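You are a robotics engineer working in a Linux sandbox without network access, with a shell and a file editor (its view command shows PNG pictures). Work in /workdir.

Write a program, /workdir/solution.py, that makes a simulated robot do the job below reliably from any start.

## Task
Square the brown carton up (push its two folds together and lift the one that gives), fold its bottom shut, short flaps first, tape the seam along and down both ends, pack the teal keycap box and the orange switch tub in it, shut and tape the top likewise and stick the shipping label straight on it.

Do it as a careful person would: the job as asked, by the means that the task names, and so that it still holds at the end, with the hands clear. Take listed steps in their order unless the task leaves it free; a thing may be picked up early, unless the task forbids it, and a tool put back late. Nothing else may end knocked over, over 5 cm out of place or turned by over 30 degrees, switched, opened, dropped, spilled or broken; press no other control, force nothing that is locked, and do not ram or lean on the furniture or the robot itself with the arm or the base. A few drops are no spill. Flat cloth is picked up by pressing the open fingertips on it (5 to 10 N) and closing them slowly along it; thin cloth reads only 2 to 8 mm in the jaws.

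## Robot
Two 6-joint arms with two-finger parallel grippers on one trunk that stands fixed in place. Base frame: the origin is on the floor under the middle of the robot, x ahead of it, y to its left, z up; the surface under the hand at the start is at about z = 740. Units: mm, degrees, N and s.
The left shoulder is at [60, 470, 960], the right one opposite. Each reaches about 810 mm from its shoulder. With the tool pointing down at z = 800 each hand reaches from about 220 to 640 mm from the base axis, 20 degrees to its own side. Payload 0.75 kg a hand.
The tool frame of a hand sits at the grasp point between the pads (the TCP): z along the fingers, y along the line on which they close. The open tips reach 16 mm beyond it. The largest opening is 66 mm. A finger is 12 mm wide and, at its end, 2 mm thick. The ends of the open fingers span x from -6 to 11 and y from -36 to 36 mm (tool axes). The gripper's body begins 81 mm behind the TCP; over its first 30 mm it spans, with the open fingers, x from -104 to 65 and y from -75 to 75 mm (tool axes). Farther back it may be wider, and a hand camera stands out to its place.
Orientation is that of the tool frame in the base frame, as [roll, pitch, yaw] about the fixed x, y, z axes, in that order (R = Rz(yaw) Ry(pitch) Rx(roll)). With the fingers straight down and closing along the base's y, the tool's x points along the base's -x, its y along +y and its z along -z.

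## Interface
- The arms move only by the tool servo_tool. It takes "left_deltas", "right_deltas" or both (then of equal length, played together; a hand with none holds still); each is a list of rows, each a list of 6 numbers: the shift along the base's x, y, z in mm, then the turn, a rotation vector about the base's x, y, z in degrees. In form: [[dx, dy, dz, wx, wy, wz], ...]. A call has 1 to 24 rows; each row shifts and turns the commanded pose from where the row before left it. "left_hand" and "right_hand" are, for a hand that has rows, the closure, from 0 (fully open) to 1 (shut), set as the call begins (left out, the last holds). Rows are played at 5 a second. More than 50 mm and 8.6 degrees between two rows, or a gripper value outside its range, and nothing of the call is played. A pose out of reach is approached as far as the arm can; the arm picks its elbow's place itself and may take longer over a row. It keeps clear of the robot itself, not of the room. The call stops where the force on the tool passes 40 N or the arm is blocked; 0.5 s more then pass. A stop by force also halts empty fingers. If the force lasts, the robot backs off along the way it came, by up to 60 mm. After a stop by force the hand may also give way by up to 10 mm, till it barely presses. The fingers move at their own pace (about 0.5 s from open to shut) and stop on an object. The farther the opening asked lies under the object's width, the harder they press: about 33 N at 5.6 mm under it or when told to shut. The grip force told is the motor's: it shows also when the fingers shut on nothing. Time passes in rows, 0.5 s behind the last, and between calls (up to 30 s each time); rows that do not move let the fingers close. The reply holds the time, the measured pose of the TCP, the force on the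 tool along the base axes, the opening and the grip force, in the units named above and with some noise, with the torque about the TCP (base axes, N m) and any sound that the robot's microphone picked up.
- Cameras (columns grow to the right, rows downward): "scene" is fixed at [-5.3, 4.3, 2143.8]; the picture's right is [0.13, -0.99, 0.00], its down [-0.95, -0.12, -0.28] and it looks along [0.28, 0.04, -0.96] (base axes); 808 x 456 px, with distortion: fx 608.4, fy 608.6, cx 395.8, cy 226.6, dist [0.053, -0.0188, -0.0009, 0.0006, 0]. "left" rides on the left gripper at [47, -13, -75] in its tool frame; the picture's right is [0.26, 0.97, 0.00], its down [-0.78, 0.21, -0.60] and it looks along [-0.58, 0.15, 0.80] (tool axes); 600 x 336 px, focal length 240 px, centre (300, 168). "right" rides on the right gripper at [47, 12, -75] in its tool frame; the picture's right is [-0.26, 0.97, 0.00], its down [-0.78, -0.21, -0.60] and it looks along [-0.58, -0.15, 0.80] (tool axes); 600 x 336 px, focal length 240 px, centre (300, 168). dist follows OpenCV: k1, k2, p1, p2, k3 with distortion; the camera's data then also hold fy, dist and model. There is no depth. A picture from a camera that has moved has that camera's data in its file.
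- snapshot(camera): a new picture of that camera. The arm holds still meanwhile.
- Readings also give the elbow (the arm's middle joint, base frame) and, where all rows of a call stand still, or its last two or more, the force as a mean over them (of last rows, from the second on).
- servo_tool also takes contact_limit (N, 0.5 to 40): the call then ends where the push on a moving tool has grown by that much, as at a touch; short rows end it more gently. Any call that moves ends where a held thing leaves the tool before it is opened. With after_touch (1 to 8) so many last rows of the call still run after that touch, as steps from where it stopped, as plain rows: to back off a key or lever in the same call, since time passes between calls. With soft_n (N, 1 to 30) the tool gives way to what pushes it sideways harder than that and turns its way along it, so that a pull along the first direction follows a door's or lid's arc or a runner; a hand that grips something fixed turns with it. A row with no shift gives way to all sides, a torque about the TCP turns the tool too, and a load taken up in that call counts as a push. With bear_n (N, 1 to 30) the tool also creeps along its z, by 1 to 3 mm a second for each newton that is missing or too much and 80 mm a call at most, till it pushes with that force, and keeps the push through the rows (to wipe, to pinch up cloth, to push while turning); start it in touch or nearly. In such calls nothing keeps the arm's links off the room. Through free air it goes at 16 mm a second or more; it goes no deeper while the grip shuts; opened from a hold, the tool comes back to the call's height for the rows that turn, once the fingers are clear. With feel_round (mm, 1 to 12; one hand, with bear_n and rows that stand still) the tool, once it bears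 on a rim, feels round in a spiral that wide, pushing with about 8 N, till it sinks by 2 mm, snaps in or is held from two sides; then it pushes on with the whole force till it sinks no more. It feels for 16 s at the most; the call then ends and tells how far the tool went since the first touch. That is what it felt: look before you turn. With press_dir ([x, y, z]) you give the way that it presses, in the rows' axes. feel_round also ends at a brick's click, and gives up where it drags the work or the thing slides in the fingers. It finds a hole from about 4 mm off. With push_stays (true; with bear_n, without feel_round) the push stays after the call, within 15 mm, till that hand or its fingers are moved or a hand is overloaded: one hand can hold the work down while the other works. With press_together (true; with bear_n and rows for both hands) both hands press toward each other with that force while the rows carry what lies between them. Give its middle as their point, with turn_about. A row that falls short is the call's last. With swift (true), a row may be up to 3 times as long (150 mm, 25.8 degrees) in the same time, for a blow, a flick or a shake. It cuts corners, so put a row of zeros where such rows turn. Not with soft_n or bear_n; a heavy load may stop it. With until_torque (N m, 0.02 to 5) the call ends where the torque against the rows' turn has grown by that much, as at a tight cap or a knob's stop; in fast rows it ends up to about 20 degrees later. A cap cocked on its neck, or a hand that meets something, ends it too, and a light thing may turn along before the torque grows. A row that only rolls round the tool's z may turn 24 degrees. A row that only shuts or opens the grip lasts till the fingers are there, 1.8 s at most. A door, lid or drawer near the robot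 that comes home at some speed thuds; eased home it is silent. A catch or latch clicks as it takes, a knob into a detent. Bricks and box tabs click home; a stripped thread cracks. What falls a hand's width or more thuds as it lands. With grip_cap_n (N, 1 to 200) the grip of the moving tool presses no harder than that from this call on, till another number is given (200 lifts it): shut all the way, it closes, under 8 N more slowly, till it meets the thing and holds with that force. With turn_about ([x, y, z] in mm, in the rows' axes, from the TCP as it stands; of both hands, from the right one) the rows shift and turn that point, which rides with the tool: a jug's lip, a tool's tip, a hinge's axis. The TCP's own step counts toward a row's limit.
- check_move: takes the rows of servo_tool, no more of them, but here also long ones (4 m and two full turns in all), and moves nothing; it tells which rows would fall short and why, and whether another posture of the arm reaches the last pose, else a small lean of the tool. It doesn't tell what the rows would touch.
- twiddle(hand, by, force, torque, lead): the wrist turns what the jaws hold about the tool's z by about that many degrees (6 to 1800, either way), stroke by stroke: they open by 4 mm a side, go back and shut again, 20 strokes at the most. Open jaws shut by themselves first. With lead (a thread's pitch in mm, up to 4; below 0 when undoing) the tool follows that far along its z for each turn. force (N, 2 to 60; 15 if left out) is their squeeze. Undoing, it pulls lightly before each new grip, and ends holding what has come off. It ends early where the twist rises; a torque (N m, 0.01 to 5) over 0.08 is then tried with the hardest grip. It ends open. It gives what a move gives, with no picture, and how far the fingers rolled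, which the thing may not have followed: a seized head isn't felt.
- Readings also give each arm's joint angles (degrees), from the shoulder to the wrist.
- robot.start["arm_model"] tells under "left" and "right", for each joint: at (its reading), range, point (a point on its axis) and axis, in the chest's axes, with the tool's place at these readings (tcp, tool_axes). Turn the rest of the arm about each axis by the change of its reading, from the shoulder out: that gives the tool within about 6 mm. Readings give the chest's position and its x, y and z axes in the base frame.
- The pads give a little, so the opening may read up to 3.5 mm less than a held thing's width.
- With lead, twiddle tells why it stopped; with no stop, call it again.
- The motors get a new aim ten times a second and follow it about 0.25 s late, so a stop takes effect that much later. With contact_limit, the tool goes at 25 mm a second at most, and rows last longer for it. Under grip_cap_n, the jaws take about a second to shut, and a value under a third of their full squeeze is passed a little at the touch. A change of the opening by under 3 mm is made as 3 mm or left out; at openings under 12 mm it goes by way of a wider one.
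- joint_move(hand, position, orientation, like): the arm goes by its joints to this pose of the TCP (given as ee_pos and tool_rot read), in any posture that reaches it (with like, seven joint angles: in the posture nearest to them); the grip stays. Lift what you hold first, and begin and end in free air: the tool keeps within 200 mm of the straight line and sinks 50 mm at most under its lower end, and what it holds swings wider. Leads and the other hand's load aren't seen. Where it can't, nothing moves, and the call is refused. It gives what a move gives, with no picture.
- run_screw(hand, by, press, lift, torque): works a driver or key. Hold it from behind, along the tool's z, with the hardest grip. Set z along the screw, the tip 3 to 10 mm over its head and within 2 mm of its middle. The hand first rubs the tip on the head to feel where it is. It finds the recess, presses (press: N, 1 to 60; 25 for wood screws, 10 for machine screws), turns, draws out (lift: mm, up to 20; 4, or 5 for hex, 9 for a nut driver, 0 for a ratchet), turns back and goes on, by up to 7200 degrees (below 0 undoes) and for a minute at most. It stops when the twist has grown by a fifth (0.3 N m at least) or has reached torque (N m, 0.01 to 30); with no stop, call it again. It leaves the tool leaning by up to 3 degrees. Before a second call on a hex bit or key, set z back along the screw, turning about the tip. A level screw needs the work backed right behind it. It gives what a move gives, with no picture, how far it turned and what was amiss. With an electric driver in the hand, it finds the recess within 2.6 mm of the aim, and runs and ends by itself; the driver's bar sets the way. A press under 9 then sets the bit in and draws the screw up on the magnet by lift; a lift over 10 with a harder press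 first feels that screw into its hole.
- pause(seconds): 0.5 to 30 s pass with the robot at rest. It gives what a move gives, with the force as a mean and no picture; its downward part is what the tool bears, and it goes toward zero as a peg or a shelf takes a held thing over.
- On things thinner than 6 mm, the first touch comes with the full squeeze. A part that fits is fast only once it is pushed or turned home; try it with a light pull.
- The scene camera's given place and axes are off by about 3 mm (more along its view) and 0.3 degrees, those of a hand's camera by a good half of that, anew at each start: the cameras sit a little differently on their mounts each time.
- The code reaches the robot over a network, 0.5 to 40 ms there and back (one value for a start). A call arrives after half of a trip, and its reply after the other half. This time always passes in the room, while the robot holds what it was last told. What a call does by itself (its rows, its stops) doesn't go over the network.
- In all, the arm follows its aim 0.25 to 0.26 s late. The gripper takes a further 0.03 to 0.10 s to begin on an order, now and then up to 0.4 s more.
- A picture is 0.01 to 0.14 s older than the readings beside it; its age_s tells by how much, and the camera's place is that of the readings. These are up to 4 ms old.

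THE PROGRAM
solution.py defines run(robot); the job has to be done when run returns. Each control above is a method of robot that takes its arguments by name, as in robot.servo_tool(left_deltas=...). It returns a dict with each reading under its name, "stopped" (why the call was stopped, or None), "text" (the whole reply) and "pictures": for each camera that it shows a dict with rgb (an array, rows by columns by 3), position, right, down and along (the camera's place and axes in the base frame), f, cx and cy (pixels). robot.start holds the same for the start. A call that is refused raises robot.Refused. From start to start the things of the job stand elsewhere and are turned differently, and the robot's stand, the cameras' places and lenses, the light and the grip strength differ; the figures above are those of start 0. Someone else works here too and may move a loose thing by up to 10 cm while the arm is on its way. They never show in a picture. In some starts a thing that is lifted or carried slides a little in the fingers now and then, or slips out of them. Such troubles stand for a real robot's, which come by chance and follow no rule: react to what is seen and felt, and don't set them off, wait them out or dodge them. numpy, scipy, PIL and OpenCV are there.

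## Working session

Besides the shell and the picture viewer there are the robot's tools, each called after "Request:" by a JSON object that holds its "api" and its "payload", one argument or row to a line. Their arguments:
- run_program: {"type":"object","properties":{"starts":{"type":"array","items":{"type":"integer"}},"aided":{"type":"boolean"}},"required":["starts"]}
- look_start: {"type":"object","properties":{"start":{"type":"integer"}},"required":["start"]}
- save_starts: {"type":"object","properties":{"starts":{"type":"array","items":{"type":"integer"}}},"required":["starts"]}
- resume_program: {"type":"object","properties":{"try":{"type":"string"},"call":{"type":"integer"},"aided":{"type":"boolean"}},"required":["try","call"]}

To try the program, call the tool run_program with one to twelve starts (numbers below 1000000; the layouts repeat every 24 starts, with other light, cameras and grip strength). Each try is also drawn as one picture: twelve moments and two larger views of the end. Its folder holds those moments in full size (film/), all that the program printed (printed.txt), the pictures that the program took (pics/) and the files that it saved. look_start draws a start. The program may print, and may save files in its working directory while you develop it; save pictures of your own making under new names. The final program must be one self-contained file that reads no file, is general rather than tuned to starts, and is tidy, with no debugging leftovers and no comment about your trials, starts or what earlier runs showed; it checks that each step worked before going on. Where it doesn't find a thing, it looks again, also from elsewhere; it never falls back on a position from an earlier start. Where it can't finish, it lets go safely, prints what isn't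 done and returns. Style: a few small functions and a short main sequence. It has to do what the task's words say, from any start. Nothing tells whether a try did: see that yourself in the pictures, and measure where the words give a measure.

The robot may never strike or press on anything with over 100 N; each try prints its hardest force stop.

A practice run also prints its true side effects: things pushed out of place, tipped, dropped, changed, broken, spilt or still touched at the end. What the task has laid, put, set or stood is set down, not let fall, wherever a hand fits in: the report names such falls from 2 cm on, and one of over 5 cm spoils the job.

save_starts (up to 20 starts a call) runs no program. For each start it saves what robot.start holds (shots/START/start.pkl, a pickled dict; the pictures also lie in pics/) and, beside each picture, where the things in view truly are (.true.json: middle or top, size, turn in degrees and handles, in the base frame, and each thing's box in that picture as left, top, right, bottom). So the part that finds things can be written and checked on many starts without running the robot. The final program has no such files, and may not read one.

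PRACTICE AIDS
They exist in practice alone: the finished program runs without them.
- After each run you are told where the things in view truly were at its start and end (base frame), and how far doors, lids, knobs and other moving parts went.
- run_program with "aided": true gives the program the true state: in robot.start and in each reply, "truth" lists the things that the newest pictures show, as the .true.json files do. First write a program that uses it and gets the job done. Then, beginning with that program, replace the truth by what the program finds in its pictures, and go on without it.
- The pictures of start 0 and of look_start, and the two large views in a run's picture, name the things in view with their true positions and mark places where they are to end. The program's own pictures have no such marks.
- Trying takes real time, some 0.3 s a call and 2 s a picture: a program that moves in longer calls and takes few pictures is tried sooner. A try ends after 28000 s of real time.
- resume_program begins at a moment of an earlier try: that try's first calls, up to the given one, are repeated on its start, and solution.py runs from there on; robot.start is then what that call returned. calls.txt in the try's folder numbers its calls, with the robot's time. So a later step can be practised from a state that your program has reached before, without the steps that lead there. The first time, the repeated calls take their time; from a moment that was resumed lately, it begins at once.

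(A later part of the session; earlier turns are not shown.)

```bash
cd /workdir && cat s2/a_geom.py s2/b_arm.py s2/c_plan.py
```

```text
"""Square a carton up, shut and tape its bottom, pack it, shut and tape its top and label it.

Lengths are in mm, angles in degrees and forces in N. A pose is a 4 x 4 matrix in the base frame; most of the
geometry also takes stacks of them.
"""
import collections
import contextlib
import itertools

import cv2
import numpy as np
from scipy.optimize import least_squares
from scipy.spatial.transform import Rotation

TABLE = 740.0
UP = np.array([0.0, 0.0, 1.0])


class Failed(Exception):
    """A step did not work."""


# ---------------------------------------------------------------- geometry

def vec(*values):
    return np.stack(np.broadcast_arrays(*values), -1).astype(float)


def norm(v):
    return np.linalg.norm(v, axis=-1)


def unit(v):
    return np.asarray(v, float) / np.expand_dims(norm(v), -1)


def sin(degrees):
    return np.sin(np.radians(degrees))


def cos(degrees):
    return np.cos(np.radians(degrees))


def arccos(value):
    return np.degrees(np.arccos(np.clip(value, -1, 1)))


def bearing(x, y):
    return np.degrees(np.arctan2(y, x))


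def wrap(degrees, period=360):
    return (degrees + period / 2) % period - period / 2


def rot_about(axis, angle):
    R, i, j = np.zeros(np.shape(angle) + (3, 3)), (axis + 1) % 3, (axis + 2) % 3
    R[..., axis, axis] = 1
    R[..., i, i] = R[..., j, j] = cos(angle)
    R[..., j, i], R[..., i, j] = sin(angle), -sin(angle)
    return R


def rot_x(angle):
    return rot_about(0, angle)


def rot_y(angle):
    return rot_about(1, angle)


def rot_z(angle):
    return rot_about(2, angle)


def rot(vector):
    return Rotation.from_rotvec(np.array(vector, float), degrees=True).as_matrix()


def pose(position=(0, 0, 0), axes=np.eye(3)):
    T = np.zeros(np.broadcast_shapes(np.shape(position)[:-1], axes.shape[:-2]) + (4, 4))
    T[..., :3, :3], T[..., :3, 3], T[..., 3, 3] = axes, position, 1
    return T


def level(x, y, yaw, z=TABLE):
    return pose(vec(x, y, z), rot_z(yaw))


def origin(T):
    return T[..., :3, 3]


def yaw_of(T):
    return bearing(T[..., 0, 0], T[..., 1, 0])


def inverse(T):
    return np.linalg.inv(T)


def apply(T, points):
    """Points given in the frame T, in the frame that T is given in."""
    stacked = T.ndim > 2 and np.ndim(points) > 1
    return np.asarray(points, float) @ T[..., :3, :3].swapaxes(-1, -2) + (T[..., None, :3, 3] if stacked else origin(T))


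def shifted(T, by):
    return pose(origin(T) + by, T[..., :3, :3])


def raised(T, by):
    return shifted(T, np.multiply.outer(by, UP))


def aim(along, closing):
    """Tool axes with the fingers along one direction and closing near another."""
    z = unit(along)
    x = unit(np.cross(closing, z))
    return np.stack([x, np.cross(z, x), z], -1)


def difference(a, b):
    """The row that leads from pose a to pose b."""
    return np.r_[origin(b) - origin(a), Rotation.from_matrix(b[:3, :3] @ a[:3, :3].T).as_rotvec(degrees=True)]


def stepped(T, row):
    return pose(origin(T) + row[..., :3], rot(row[..., 3:]) @ T[:3, :3])


def combinations(*ranges):
    """Every combination of some values, as one array for each range."""
    return [values.ravel() for values in np.meshgrid(*ranges, indexing="ij")]


# ---------------------------------------------------------------- the arms' kinematics

UPPER_ARM, FOREARM, HAND = vec(59.55, 0, 300), 300.0, 199.8
LOWEST, HIGHEST = vec(-175, -104, 16, -175, -105, -175), vec(175, 70, 178, 175, 126, 175)


def shoulder(side):
    return vec(60, 470 * side, 960)


def chain(side, q):
    """Elbow, wrist and tool pose at the joint angles q."""
    q = np.moveaxis(q, -1, 0)
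    R = rot_z(-side * q[0]) @ rot_y(q[1])
    elbow = shoulder(side) + R @ UPPER_ARM
    R = R @ rot_y(q[2])
    wrist = elbow + FOREARM * R[..., 2]
    R = R @ rot_z(-side * q[3]) @ rot_y(q[4]) @ rot_z(-side * q[5])
    return elbow, wrist, pose(wrist + HAND * R[..., 2], R)


def forward(side, q):
    return chain(side, q)[2]


def joints(side, T, flipped=False):
    """Joint angles for a tool pose, with the wrist bent the usual way or flipped."""
    x, y, z = np.moveaxis(apply(T, (0, 0, -HAND)) - shoulder(side), -1, 0)
    upper, reach, lean = norm(UPPER_ARM), norm(vec(x, y, z)), bearing(z, np.hypot(x, y))
    lift = lean - arccos((upper ** 2 + reach ** 2 - FOREARM ** 2) / (2 * upper * reach)) - bearing(*UPPER_ARM[::-2])
    dip = lean + arccos((FOREARM ** 2 + reach ** 2 - upper ** 2) / (2 * FOREARM * reach))
    M = (rot_z(bearing(x, y)) @ rot_y(dip)).swapaxes(-1, -2) @ T[..., :3, :3]
    sign = -1 if flipped else 1
    return vec(-side * bearing(x, y), lift, dip - lift, -side * bearing(sign * M[..., 0, 2], sign * M[..., 1, 2]),
               sign * arccos(M[..., 2, 2]), -side * bearing(-sign * M[..., 2, 0], sign * M[..., 2, 1]))


def room(q):
    """How many degrees the joints are from their ends and from a straight wrist."""
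    return np.minimum(np.minimum(q - LOWEST, HIGHEST - q).min(-1), np.abs(q[..., 4]) - 12)


# ---------------------------------------------------------------- moving the soft arms

SAG = vec(.8, .16, .165, .6, .3, 3.2)  # degrees that a joint yields per N m
PLAY = vec(.25, .08, .32, .22, .15, .28)  # degrees that friction holds a joint back
PLAY_BY_LOAD = vec(0, .08, .055, 0, .05, 0)
OPEN = 66


def camera_pose(data):
    u, _, vt = np.linalg.svd(np.stack([data["right"], data["down"], data["along"]], 1))
    return pose(data["position"], u @ vt)


class Arm:
    """One arm: its readings, its calibration, what it holds and what it was last told."""

    def __init__(self, name, side, reply):
        self.name, self.side = name, side
        self.offsets, self.mount = np.zeros(6), np.eye(4)
        self.trim, self.lean = np.zeros(6), np.zeros(6)
        self.push, self.adrift = np.zeros(3), False
        self.hold()
        self.read(reply)
        self.aim = self.q
        self.command = self.command_for(self.q)
        self.eye = inverse(self.reading) @ camera_pose(reply["pictures"][name])

    def hold(self, spheres=(), weight=0.0, weight_at=(0, 0, 0), push_at=(0, 0, 0)):
        """Note what the hand holds: its shape, its weight and where it pushes with it (tool frame)."""
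        self.held, self.weight, self.weight_at, self.push_at = np.reshape(spheres, (-1, 4)), weight, weight_at, push_at

    def read(self, reply):
        axes = Rotation.from_euler("xyz", reply[self.name + "_tool_rot"], degrees=True).as_matrix()
        self.reading = pose(reply[self.name + "_ee_pos"], axes)
        self.q = joints(self.side, self.reading, reply[self.name + "_joint angles"][5] < 0)
        self.opening = reply[self.name + "_grip_width"]

    @property
    def pose(self):
        return forward(self.side, self.q + self.offsets)

    @property
    def posture(self):
        return self.aim + self.offsets

    @property
    def target(self):
        return forward(self.side, self.posture)

    def joints(self, T):
        return joints(self.side, T, self.aim[4] < 0)

    def torques(self, q):
        """The torques that the arm's weight, its load and its push put on the joints."""
        elbow, wrist, T = chain(self.side, q + np.array([-np.eye(6), np.eye(6)]) / 2)
        lifting = (7.6 * elbow + 8.1 * wrist + 4.4 * origin(T) + self.weight * apply(T, self.weight_at)) @ UP
        before, after = lifting + apply(T, self.push_at) @ self.push
        return (before - after) / 1000 / np.radians(1)

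    def command_for(self, q):
        """The pose to command so that the joints come to read q."""
        self.lean = np.clip(self.lean + (q - self.aim) / 0.3, -1, 1)
        self.aim, torques = q, self.torques(q)
        return forward(self.side, q - SAG * torques + (PLAY + PLAY_BY_LOAD * np.abs(torques)) * self.lean + self.trim)

    def leg(self, T, by_joints, count):
        """Evenly spaced postures on the way to the pose T."""
        if room(self.joints(T)) < min(0, room(self.posture) - 1):
            log(self.joints(T))  # DEV
            raise Failed(f"the {self.name} arm does not reach {origin(T).round()}")
        shares = np.linspace(0, 1, count + 1)[:, None]
        if by_joints:
            return self.posture + (self.joints(T) - self.posture) * shares
        return self.joints(stepped(self.target, difference(self.target, T) * shares))

    def rows_needed(self, T, push, by_joints, step, turn):
        poses = forward(self.side, self.leg(T, by_joints, 6))
        parts = 6 * np.array([difference(a, b) for a, b in zip(poses, poses[1:])])
        return int(max(norm(parts[:, :3]).max() / step, norm(parts[:, 3:]).max() / turn, norm(push - self.push) / 4) + .99)

    def commands(self, T, push, by_joints, count):
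        found = []
        for q, self.push in zip(self.leg(T, by_joints, count)[1:], np.linspace(self.push, push, count + 1)[1:]):
            found.append(self.command_for(q - self.offsets))
        return found


class Rig:
    """Both arms, and what is known of the table. All poses given to it are true poses."""

    def __init__(self, robot):
        self.robot = robot
        self.left, self.right = self.arms = Arm("left", 1, robot.start), Arm("right", -1, robot.start)
        self.scene_mount, self.gains = np.eye(4), {}
        self.edge, self.furniture, self.clutter, self.places, self.carton = None, [], None, {}, None
        self.heard = ""

    def other(self, arm):
        return self.right if arm is self.left else self.left

    def ask(self, control, **arguments):
        try:
            reply = getattr(self.robot, control)(**arguments)
        except self.robot.Refused as refusal:
            raise Failed(f"the robot refused a move: {refusal}")
        for arm in self.arms:
            arm.read(reply)
        self.heard += reply["text"].partition("heard:")[2].partition("\n")[0]
        note(self, reply, arguments)  # DEV
        return reply

    def wait(self, seconds=0.5):
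        self.ask("pause", seconds=seconds)

    def play(self, commands, grips=None, batch=24, **options):
        """Send lists of commanded poses, one pose a row."""
        hands = {arm.name + "_hand": 1 - opening / OPEN for arm, opening in (grips or {}).items()}
        for first in range(0, len(next(iter(commands.values()))), batch):
            rows = {arm: rows_between([arm.command] + poses[first:first + batch]) for arm, poses in commands.items()}
            reply = self.ask("servo_tool", **{arm.name + "_deltas": rows[arm].tolist() for arm in rows}, **hands, **options)
            if reply["stopped"] or "out of reach" in reply["text"]:
                for arm in rows:
                    arm.command, arm.aim, arm.push, arm.adrift = arm.reading, arm.q, np.zeros(3), True
                raise Failed(f"a move fell short ({(reply['stopped'] or 'out of reach').split(';')[0].split(' (the')[0]})")
            for arm in rows:
                for row in rows[arm]:
                    arm.command = stepped(arm.command, row)

    def follow(self, paths, step=25.0, turn=5.0, by_joints=False, **options):
        """Lead the arms through their lists of poses, in straight lines or by their joints.

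        A pose may come paired with the force that the tool is to exert there."""
        commands = {arm: [] for arm in paths}
        before = {arm: (arm.aim, arm.push) for arm in paths}
        try:
            for goals in zip(*paths.values()):
                goals = {arm: goal if isinstance(goal, tuple) else (goal, np.zeros(3)) for arm, goal in zip(paths, goals)}
                count = max(1, *(arm.rows_needed(*goal, by_joints, step, turn) for arm, goal in goals.items()))
                for arm, goal in goals.items():
                    commands[arm] += arm.commands(*goal, by_joints, count)
        except Failed:
            for arm in paths:
                arm.aim, arm.push = before[arm]
            raise
        self.play(commands, **options)

    def move(self, targets, **options):
        self.follow({arm: [goal] for arm, goal in targets.items()}, **options)

    def grip(self, openings):
        self.play({arm: [arm.command] for arm in openings}, openings)

    def settle(self, *arms):
        """In free air, trim the commands until the tools are at their targets."""
        for _ in range(3):
            off = [arm for arm in arms if norm(difference(arm.pose, arm.target) * [1, 1, 1, 1.5, 1.5, 1.5]) > 1.2]
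            for arm in off:
                error = np.where(np.abs(arm.aim - arm.q) > 0.08, arm.aim - arm.q, 0)
                arm.lean, arm.trim = np.where(error, np.sign(error), arm.lean), np.clip(arm.trim + error, -1.2, 1.2)
            if off:
                self.play({arm: [arm.command_for(arm.aim)] for arm in off})

    def jump(self, arm, posture):
        """Have the robot itself go to a nearby posture. This passes a straight wrist, and finds the command again after a stop."""
        aim, command = arm.aim, arm.command_for(posture - arm.offsets)
        arm.aim = aim
        self.ask("joint_move", hand=arm.name, position=origin(command).tolist(), like=np.insert(posture, 2, 0).tolist(),
                 orientation=Rotation.from_matrix(command[:3, :3]).as_euler("xyz", True).tolist())
        arm.aim, arm.command, arm.adrift = posture - arm.offsets, command, False


def rows_between(poses):
    rows = np.array([difference(a, b) for a, b in zip(poses, poses[1:])])
    return np.round(rows / np.maximum(1, np.maximum(norm(rows[:, :3]) / 49.5, norm(rows[:, 3:]) / 8.5))[:, None], 3)


# ---------------------------------------------------------------- keeping clear

TIP = vec(2.5, 0, 16)


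def block(T, low, high):
    """An obstacle: the box between two corners in the frame T."""
    return T @ pose(np.add(low, high) / 2), np.abs(np.subtract(high, low)) / 2


def bar(a, b, radius):
    return block(pose(a, aim(b - a, (0.1, 1, 0.2))), (-radius, -radius, -radius), (radius, radius, norm(b - a) + radius))


def hand_blocks(T, opening=0):
    wide = opening / 2 + 22
    return [block(T, (-20, -wide, -73), (20, wide, 0)), block(T, (-22, -77, -97), (22, 77, -71)),
            block(T, (0, -28, -97), (65, 28, -68)), block(T, (-124, -26, -145), (0, 26, -92)),
            block(T, (-42, -42, -230), (42, 42, -97))]


def arm_blocks(arm):
    elbow, wrist, T = chain(arm.side, arm.q + arm.offsets)
    held = [block(T, sphere[:3] - sphere[3], sphere[:3] + sphere[3]) for sphere in arm.held]
    return [bar(shoulder(arm.side), elbow, 50), bar(elbow, wrist, 40)] + hand_blocks(T, arm.opening) + held


def hand_spheres(arm, opening):
    """Spheres (x, y, z, radius) that cover the hand, but for its fingertips."""
    finger = [(7, 4, -6, 6), (11, 9, -24, 10), (16, 13, -44, 13), (10, 13, -62, 14)]
    spheres = [(i * x, j * (y + opening / 2), z, r) for x, y, z, r in finger for i in (1, -1) for j in (1, -1)]
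    spheres += [(x, y, -84, 15) for x in (-9, 9) for y in (-62, -31, 0, 31, 62)]
    spheres += [(30, -13 * arm.side, -85, 10), (51, -13 * arm.side, -82, 14), (-50, 0, -124, 14), (-80, 0, -122, 24),
                (-102, 0, -112, 24), (-12, 0, -120, 36), (0, 0, -160, 42), (0, 0, -200, 42)]
    return np.array(spheres, float)


def distances(points, blocks):
    """How far each point is from the nearest block."""
    least = np.full(points.shape[:-1], 999.0)
    for T, half in blocks:
        x, y, z = np.moveaxis(np.abs((points - origin(T)) @ T[:3, :3]) - half, -1, 0)
        outside = np.sqrt(np.maximum(x, 0) ** 2 + np.maximum(y, 0) ** 2 + np.maximum(z, 0) ** 2)
        least = np.minimum(least, outside + np.minimum(np.maximum(np.maximum(x, y), z), 0))
    return least


def gaps(arm, q, spheres, blocks, weights=1.0):
    """The least gap that postures leave between the blocks and the forearm or some spheres on the hand."""
    elbow, wrist, T = chain(arm.side, q)
    forearm = distances(np.linspace(wrist, elbow, 6), blocks).min(0) - 35
    return np.minimum(forearm, ((distances(apply(T, spheres[:, :3]), blocks) - spheres[:, 3]) * weights).min(-1))


def surroundings(rig, but=()):
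    """The furniture and the things on the table, without the carton."""
    things = [block(T, *box) for name, T in rig.places.items() if name not in but for box in THINGS[name].boxes]
    return rig.furniture + things


def margins(rig, arm, choices, obstacles=(), opening=0, but=(), flipped=False, held=()):
    """For lists of tool poses, how clear each keeps of the joints' ends and of the obstacles, less some for strain.

    obstacles holds a list of further blocks for each of the first poses of a list."""
    q, spheres = joints(arm.side, choices, flipped), np.r_[hand_spheres(arm, opening), np.reshape(held, (-1, 4))]
    weights = np.ones(len(spheres))
    weights[:16] = 90 / (16 - spheres[:16, 2])  # a small gap will do near the fingertips
    score = np.minimum(3 * room(q).min(-1) - 12, 20)
    reached = (room(q).min(-1) > 1.5) & (np.abs(np.diff(q, axis=-2)) < 120).all((-1, -2))
    for i, near in itertools.zip_longest(range(choices.shape[-3]), obstacles, fillvalue=[]):
        score[reached] = np.minimum(score[reached], gaps(arm, q[reached, i], spheres, surroundings(rig, but) + near, weights))
    return np.where(reached, score - np.abs(np.abs(q[..., 3:]) - vec(0, 60, 0)).max(-2).sum(-1) / 60, -999)


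def clear_of(arm, choices, obstacles, opening=0):
    """Those lists of tool poses in which the hand itself keeps clear of some obstacles."""
    spheres = hand_spheres(arm, opening)
    return choices[(distances(apply(choices, spheres[:, :3]), obstacles) - spheres[:, 3]).min((-1, -2)) > 8]


def pick_best(arm, scores):
    plan_note(arm, scores)  # DEV
    if scores.max() < -40:
        raise Failed(f"the {arm.name} hand cannot get to where it is needed")
    return scores.argmax()


def best_of(rig, arm, choices, *details, cost=0.0):
    """The number of the list of tool poses with the best margin."""
    return pick_best(arm, margins(rig, arm, np.asarray(choices), *details) - cost)


def best_poses(rig, arm, choices, *details, **more):
    return choices[best_of(rig, arm, choices, *details, **more)]


def tip_at(point, axes, tip=TIP):
    return pose(point - axes @ tip, axes)


def leaning(*tilts):
    """Tool axes that lean every way and are rolled every way."""
    tilt, way, spin = combinations(tilts, range(0, 360, 15), range(0, 360, 30))
    return rot_z(way) @ rot_y(180 - tilt) @ rot_z(spin)


def best_axes(rig, arm, poses_for, obstacles, tilts):
    """The best way to lean the shut hand, for the list of poses that poses_for makes of tool axes."""
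    axes = leaning(*tilts)
    return axes[best_of(rig, arm, np.stack(poses_for(axes), 1), obstacles)]


def route(rig, arm, goal, opening):
    """Postures on a short and clear way to a posture, and the gap by which that way is worse than its ends."""
    blocks = surroundings(rig) + arm_blocks(rig.other(arm)) + (rig.carton.blocks() if rig.carton else [])
    spheres = np.r_[hand_spheres(arm, opening), arm.held, [(2, -opening / 2, 10, 7), (2, opening / 2, 10, 7)]]
    start, ends = arm.posture, forward(arm.side, np.array([arm.posture, goal]))
    wanted = min(20, gaps(arm, np.array([start, goal]), spheres, blocks).min() - 1)
    for count, lift, stray in ((1, 0, 0), (30, 120, 0), (60, 220, 12), (150, 280, 30)):
        chance = np.random.default_rng(count)
        lifted = arm.joints(shifted(ends, chance.uniform((-.3, -.3, 0), (.3, .3, 1), (count, 2, 3)) * lift))
        middle = lifted.mean(1) + chance.normal(0, stray, (count, 6)) * vec(1, 1, 1, .5, .5, .5)
        ways = np.stack(np.broadcast_arrays(start, lifted[:, 0], middle, lifted[:, 1], goal), 1)
        q = np.linspace(ways[:, :-1], ways[:, 1:], 9 if lift else 16)
        clear = gaps(arm, q, spheres, blocks)
        worst = np.where(room(q[..., 1:, :]).min((0, 2)) > 0, clear.min((0, 2)) - wanted, -99)
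        cost = np.abs(np.diff(ways, axis=1))[..., :5].sum((1, 2)) / 20 + np.maximum(25 - clear, 0).mean((0, 2))
        best = (cost - 20 * np.minimum(worst, 0)).argmin()
        if worst[best] >= 0:
            break
    return ways[best, 1:] if lift else [goal], min(worst[best], 0) + max(wanted - 4, 0)


def travel(rig, goals, opening=None):
    """Bring each arm in turn to its pose, round whatever is in the way, and set the fingers meanwhile."""
    waiting = list(goals)
    for _ in range(2 * len(goals)):
        arm = waiting.pop(0)
        width = opening[arm] if isinstance(opening, dict) else opening
        way, margin = route(rig, arm, arm.joints(goals[arm]), max(width or 0, arm.opening))
        route_note(arm, way, margin)  # DEV
        if margin < -6 or waiting and gaps(arm, way[-1], hand_spheres(arm, OPEN), arm_blocks(waiting[0])) < 10:
            waiting.append(arm)
            continue
        arm.trim = np.zeros(6)
        rig.follow({arm: list(forward(arm.side, np.array(way)))}, by_joints=True, step=40, turn=7.5,
                   grips=None if width is None else {arm: width})
        if arm.adrift:
            rig.jump(arm, arm.posture)
        if not waiting:
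            return
    raise Failed(f"the {waiting[0].name} arm finds no clear way")
```

```bash
cd /workdir && grep -n "^40[0-5]\b" runs/088_start4/calls.txt | cut -c1-900; sed -n 1,200p s2/z_dev.py
```

```text
400:400 638.7 s servo_tool
401:401 639.4 s servo_tool
402:402 640.3 s servo_tool
403:403 642.0 s servo_tool
404:404 647.0 s servo_tool
405:405 649.3 s servo_tool

import pickle, os, glob, inspect, time, traceback
np.set_printoptions(suppress=True, linewidth=250, precision=1)
START = int(os.getcwd().split('start')[-1]) if 'start' in os.getcwd() else -1
class D: last = {}; said = (); calls = 0; truth = None; known = {}; t = 0; pics = []; gauge = np.eye(4); pairs = []; extra = {}; rows = []
def log(*a):
    with open('log.txt', 'a') as f: print(*a, file=f)
SKIP = ('let_spring', 'pick_best', 'site_scores', 'better_site', 'vantage', 'approach', 'ask', 'play', 'follow', 'move', 'grip', 'wait', 'settle', 'travel', 'best_of', 'best_poses', 'best_axes', 'views_from', 'persist', '__init__', 'lead', 'plan', 'jump', 'g', 'push_along')
def where():
    f = inspect.currentframe().f_back.f_back
    while f.f_code.co_name in SKIP or f.f_code.co_name.startswith('<'): f = f.f_back
    return '%s:%d' % (f.f_code.co_name, f.f_lineno)
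def tstate():
    T = {t['name']: t for t in D.truth or []}
    c = T.get('brown carton'); c = 'C%d,%d,%d ' % (*c['centre'][:2], c['yaw']) if c else ''
    return c + ' '.join(''.join(w[0] for w in n.split()[2:]) + '=%d' % t['now'] for n, t in sorted(T.items()) if 'now' in t and abs(t['now']) > 3)
def note(rig, r, args):
    arms = [a for a in rig.arms if a.name + '_deltas' in args or args.get('hand') == a.name]
    s = ' #%d %s ' % (D.calls, where())
    for a in arms: s += '%s%s e%s F%s w%.1f ' % (a.name[0], np.int32(origin(a.pose)), np.int32(np.rint(difference(a.target, a.pose)[:3])), np.int32(r[a.name + '_ft_force']), a.opening); D.grip = max(getattr(D, 'grip', 0), r[a.name + '_gripper_force'])
    for t in D.truth or []:
        if rig.left.weight and t['name'] == 'blue tape gun': s += 'slip%s ' % np.int32(np.rint(true_slip(rig, t)[0]))
    for t in D.truth or []:
        n = t['name']
        if 'centre' in t and n.split()[-1] in ('box', 'tub', 'gun', 'carton', 'feeder', 'wall'):
            if n in D.last and norm(np.subtract(t['centre'], D.last[n][0])) > 30 and abs(t['centre'][2] - D.last[n][0][2]) < 3 and not any(len(a.held) for a in rig.arms if norm(origin(a.pose) - t['centre']) < 120) and where().split(':')[0] not in ('slide_flat', 'swivel', 'stand_up', 'take_between', 'push_folds') and n not in D.said:
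                log('MOVED', n, D.last[n], t['centre'], '#%d' % D.calls, where(), [np.int32(origin(a.pose) - D.last[n][0]) for a in rig.arms]) if D.calls - D.last[n][1] < 4 and (not n.endswith('wall') or n.split()[-2] == 'back') else 0
            D.last[n] = t['centre'], D.calls
    extra = [l for l in r['text'].split('\n') if not l.startswith(('left', 'right', 'chest', 't:', 'truth', 'stops so far', 'stopped in row'))]
    log(s, ('STOP ' + r['stopped'][:120]) if r['stopped'] else '', extra or '', tstate())
def keep(rig, v):
    D.pics.append(dict(cam=v.name, rgb=cv2.imencode('.jpg', v.rgb, [cv2.IMWRITE_JPEG_QUALITY, 97, cv2.IMWRITE_JPEG_SAMPLING_FACTOR, cv2.IMWRITE_JPEG_SAMPLING_FACTOR_444])[1], pose=v.pose, focal=v.focal, centre=v.centre, dist=v.dist, where=where(),
        q={a.name: a.q + a.offsets for a in rig.arms}, opening={a.name: a.opening for a in rig.arms}, truth=D.truth, call=D.calls, gauge=D.gauge, carton=rig.carton and (rig.carton.top, rig.carton.state()), view=v if len(D.pics) < 19 else None))
    log(' #%d PIC %d %s' % (D.calls, len(D.pics) - 1, v.name))
def plan_note(arm, scores): log(' ' * int(scores.max() > 3) + 'plan', where(), arm.name[0], round(scores.max()))
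def route_note(arm, way, margin):
    if margin < 0 or len(way) > 1: log(' ' * int(margin >= 0) + 'route', where(), arm.name[0], len(way), round(margin))
def site_note(rig, sites, score, cost, needs, but):
    i = score.argmax(); log('site', where(), origin(sites[i])[:2], round(yaw_of(sites[i])), 'margins', [round(margins(rig, a, sites[i] @ c, but=but, **d).max()) for a, c, d in needs], 'score', round(score[i]), 'here', round(score[0]))
def trouble_note(step, trouble): log('TROUBLE', step.__name__, str(trouble)[:95], '#%d' % D.calls, [(f.name, f.lineno) for f in traceback.extract_tb(trouble.__traceback__) if f.name not in SKIP][-2:])
def true_place(T, name):
    if name == FLAT: t = T['brown carton inside']; return level(*t['top'][:2], t['yaw']) @ pose((75, 40, 0))
    t = T[{KEYCAPS: 'teal keycap box', TUB: 'orange switch tub', GUN: 'blue tape gun', LABEL: 'shipping label'}[name]]
    return level(*t['centre'][:2], t['yaw'] + 90 * (name == LABEL))
def find_note(rig, name, match, guess, found, quality):
    s = 'find %s m%.2f q%.2f %s %d' % (name, match, quality, np.int32(origin(found)[:2]), yaw_of(found))
    try:
        T = true_place(D.known, name); E = inverse(D.gauge @ T) @ found
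        s += ' err %s %.1f' % (origin(E)[:2], 0 if name == TUB else wrap(yaw_of(E), 180 if name == KEYCAPS else 360))
        if len(D.pairs) < 5:
            D.pairs.append((origin(T), origin(found)))
            if len(D.pairs) == 5:
                a, b = np.array(D.pairs).transpose(1, 0, 2)
                p = least_squares(lambda p: (apply(level(*p, 0), a) - b).ravel(), [0, 0, 0], loss='soft_l1', f_scale=2); D.gauge = level(*p.x, 0); s += ' gauge %s res %s' % (p.x, norm(p.fun.reshape(-1, 3)))
    except KeyError: pass
    log(s)
def true_state(K, guess, gauge):
    """x, y, yaw, skew, flaps of the standing carton; None if it does not stand"""
    c = {}
    for n, t in K.items():
        w = n.split()
        if n == 'brown carton':
            if abs(t['tilt'] - 90) > 12 or abs(t['foot_top_z'][1] - t['foot_top_z'][0] - 95) > 20: return None
            c['front'] = t['centre']
        elif n.endswith('wall'): c[w[2]] = t['centre']
        elif n.endswith('flap'): c.setdefault(w[2], t['pivot'])
    if len(c) < 3: return None
    c = {n: apply(gauge, p)[:2] for n, p in c.items()}
    for a, b, e, f in (('left', 'right', 'front', 'back'), ('right', 'left', 'front', 'back'), ('front', 'back', 'left', 'right'), ('back', 'front', 'left', 'right')):
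        if a not in c: c[a] = c[e] + c[f] - c[b]
    yaw = guess + wrap(bearing(*(c['left'] - c['right'])) - guess, 180); mid = sum(c.values()) / 4
    skew = -wrap(bearing(*(c['front'] - c['back'])) - yaw - 90, 180); frame = level(*mid, yaw); flaps = np.full(4, np.nan)
    for n, t in K.items():
        if n.endswith('flap') and t['pivot'][2] > 825:
            p = apply(inverse(frame), apply(gauge, t['pivot'])); flaps[round(bearing(p[0] / 107, p[1] / 77) / 90) % 4] = t['now']
    return np.r_[mid, yaw, skew, flaps]
def carton_note(old, c, quality, n):
    s = 'carton #%d P%d q%.2f %s' % (D.calls, len(D.pics) - n, quality, np.int32(np.rint(c.state())))
    t = true_state({t['name']: t for p in D.pics[-n:] for t in p['truth'] or []}, yaw_of(old.frame), D.gauge)
    D.pics[-1]['fit'] = c.state(), quality, t
    good = t is not None and quality > .235 and not (np.abs(t - c.state()) > (4, 4, 2.5, 5, 12, 8, 12, 8)).any()
    log(' ' * int(good and 0) + s, '' if t is None or good else 'true %s' % np.round(t))
    if isinstance(c, LyingCarton):
        K = {t['name']: t for p in D.pics[-3:] for t in p['truth'] or []}
        if 'brown carton back wall' in K: log('lying err', (apply(c.panels(*c.state())[RIGHT], (0, 0, -47)) - apply(D.gauge, K['brown carton back wall']['centre'])).round(), K['brown carton back wall']['now'] - 90)
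def true_slip(rig, t):
    c, h = apply(D.gauge, [t['centre'], t['handles'][0]]); T = rig.left.pose
    G = lambda p: shifted(GUN_GRASP, (p[1], 0, p[2])) @ pose((0, 0, 0), rot_y(p[0]))
    r = least_squares(lambda p: np.r_[(apply(T @ inverse(G(p)), [(0, 0, 29), (-93, -17, 29)]) - [c, h]).ravel(), p[1] * .1, p[2] * .1], [0, 0, 0])
    return r.x, G(r.x)
def gun_note(rig, grasp, quality):
    s = 'gun q%.2f %s' % (quality, difference(GUN_GRASP, grasp))
    if 'blue tape gun' in D.known: x, G = true_slip(rig, D.known['blue tape gun']); s += ' true %s roller err %s' % (x, apply(G @ inverse(grasp), ROLLER) - ROLLER)
    log(s)
def tape_note(rig, grasp, want):
    T = inverse(rig.carton.frame) @ rig.left.pose @ inverse(grasp); s = ''
    for t in D.truth or []:
        if t['name'] == 'blue tape gun':
            c, h = apply(inverse(rig.carton.frame) @ D.gauge, [t['centre'], t['handles'][0]]); u = unit(c - h); v = unit(np.cross((0, 1, 0), u))
            a = bearing(93, 17); x, y = cos(a) * u - sin(a) * v, sin(a) * u + cos(a) * v; s = 'T%s%d' % ((c + 142 * x - 51 * y).round(), round(bearing(-x[2], -x[0])))
    log(' roller', want, apply(T, ROLLER).round(), round(bearing(-T[2, 0], -T[0, 0])), s, 'w%.1f' % rig.left.opening)
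class Counting:
    def __init__(s, robot): s._r = robot; s.start = robot.start; s.Refused = robot.Refused; D.truth = robot.start.get('truth'); D.known = {t['name']: t for t in D.truth or []}
    def __getattr__(s, name):
        def g(**kw):
            D.calls += 1; r = getattr(s._r, name)(**kw); D.truth = r.get('truth', D.truth); D.t = r.get('t', D.t)
            D.known.update({t['name']: t for t in r.get('truth', [])})
            return r
        return g
def stage(rig, name, **extra):
    rig.wait(); log('== STAGE', name, 'call', D.calls, 't', round(D.t), 'cpu', round(time.process_time()), 'grip', getattr(D, 'grip', 0), 'MB', __import__('resource').getrusage(0).ru_maxrss // 1024)
    r = {k: v for k, v in rig.__dict__.items() if k not in ('robot', 'left', 'right', 'arms', 'carton')}
    pickle.dump(dict(name=name, step=D.step, call=D.calls, rig=r, arms=[a.__dict__ for a in rig.arms], carton=rig.carton and (rig.carton.top, rig.carton.state()), kind=type(rig.carton).__name__, known=D.known, gauge=D.gauge, extra=extra), open('state_%.2f.pkl' % D.t, 'wb'))
def restore(rig, d):
    rig.__dict__.update(d['rig'])
    for a, v in zip(rig.arms, d['arms']): a.__dict__.update(v)
    if d['carton']: top, p = d['carton']; rig.carton = globals()[d.get('kind', 'Carton')](level(*p[:3]), top, p[3], p[4:])
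    D.known, D.gauge, D.calls, D.extra, D.pairs, D.step = d['known'], d['gauge'], d['call'], d['extra'], [0] * 5, d['step']
def run(robot):
    robot = Counting(robot); D.step = -1
    if robot.start['t'] > 0:
        robot.start = {**robot.start, 'pictures': pickle.load(open('/workdir/shots/0/start.pkl', 'rb'))['pictures']}
    rig = Rig(robot)
    if robot.start['t'] > 0:
        f = min(sorted(glob.glob('/workdir/runs/*_start%d/state_*.pkl' % START))[::-1], key=lambda f: round(abs(float(f[:-4].split('_')[-1]) - robot.start['t']), 1))
        log('resumed', f, robot.start['t']); restore(rig, pickle.load(open(f, 'rb')))
    try:
        if 'experiment' in globals(): experiment(rig)
        else:
            for D.step in range(D.step + 1, LAST):
                persist(rig, STEPS[D.step], tries=TRIES); stage(rig, STEPS[D.step].__name__)
    except Failed as e: trouble_note(run, e); View(rig); View(rig, rig.left); View(rig, rig.right)
    except Exception: log('CRASH', traceback.format_exc())
    finally:
        for p in D.pics:
            v = p.pop('view'); p['pose'] = v.pose if v else p['pose']
        pickle.dump(dict(pics=D.pics), open('dump.pkl', 'wb'))
LAST = len(STEPS); TRIES = 4
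```

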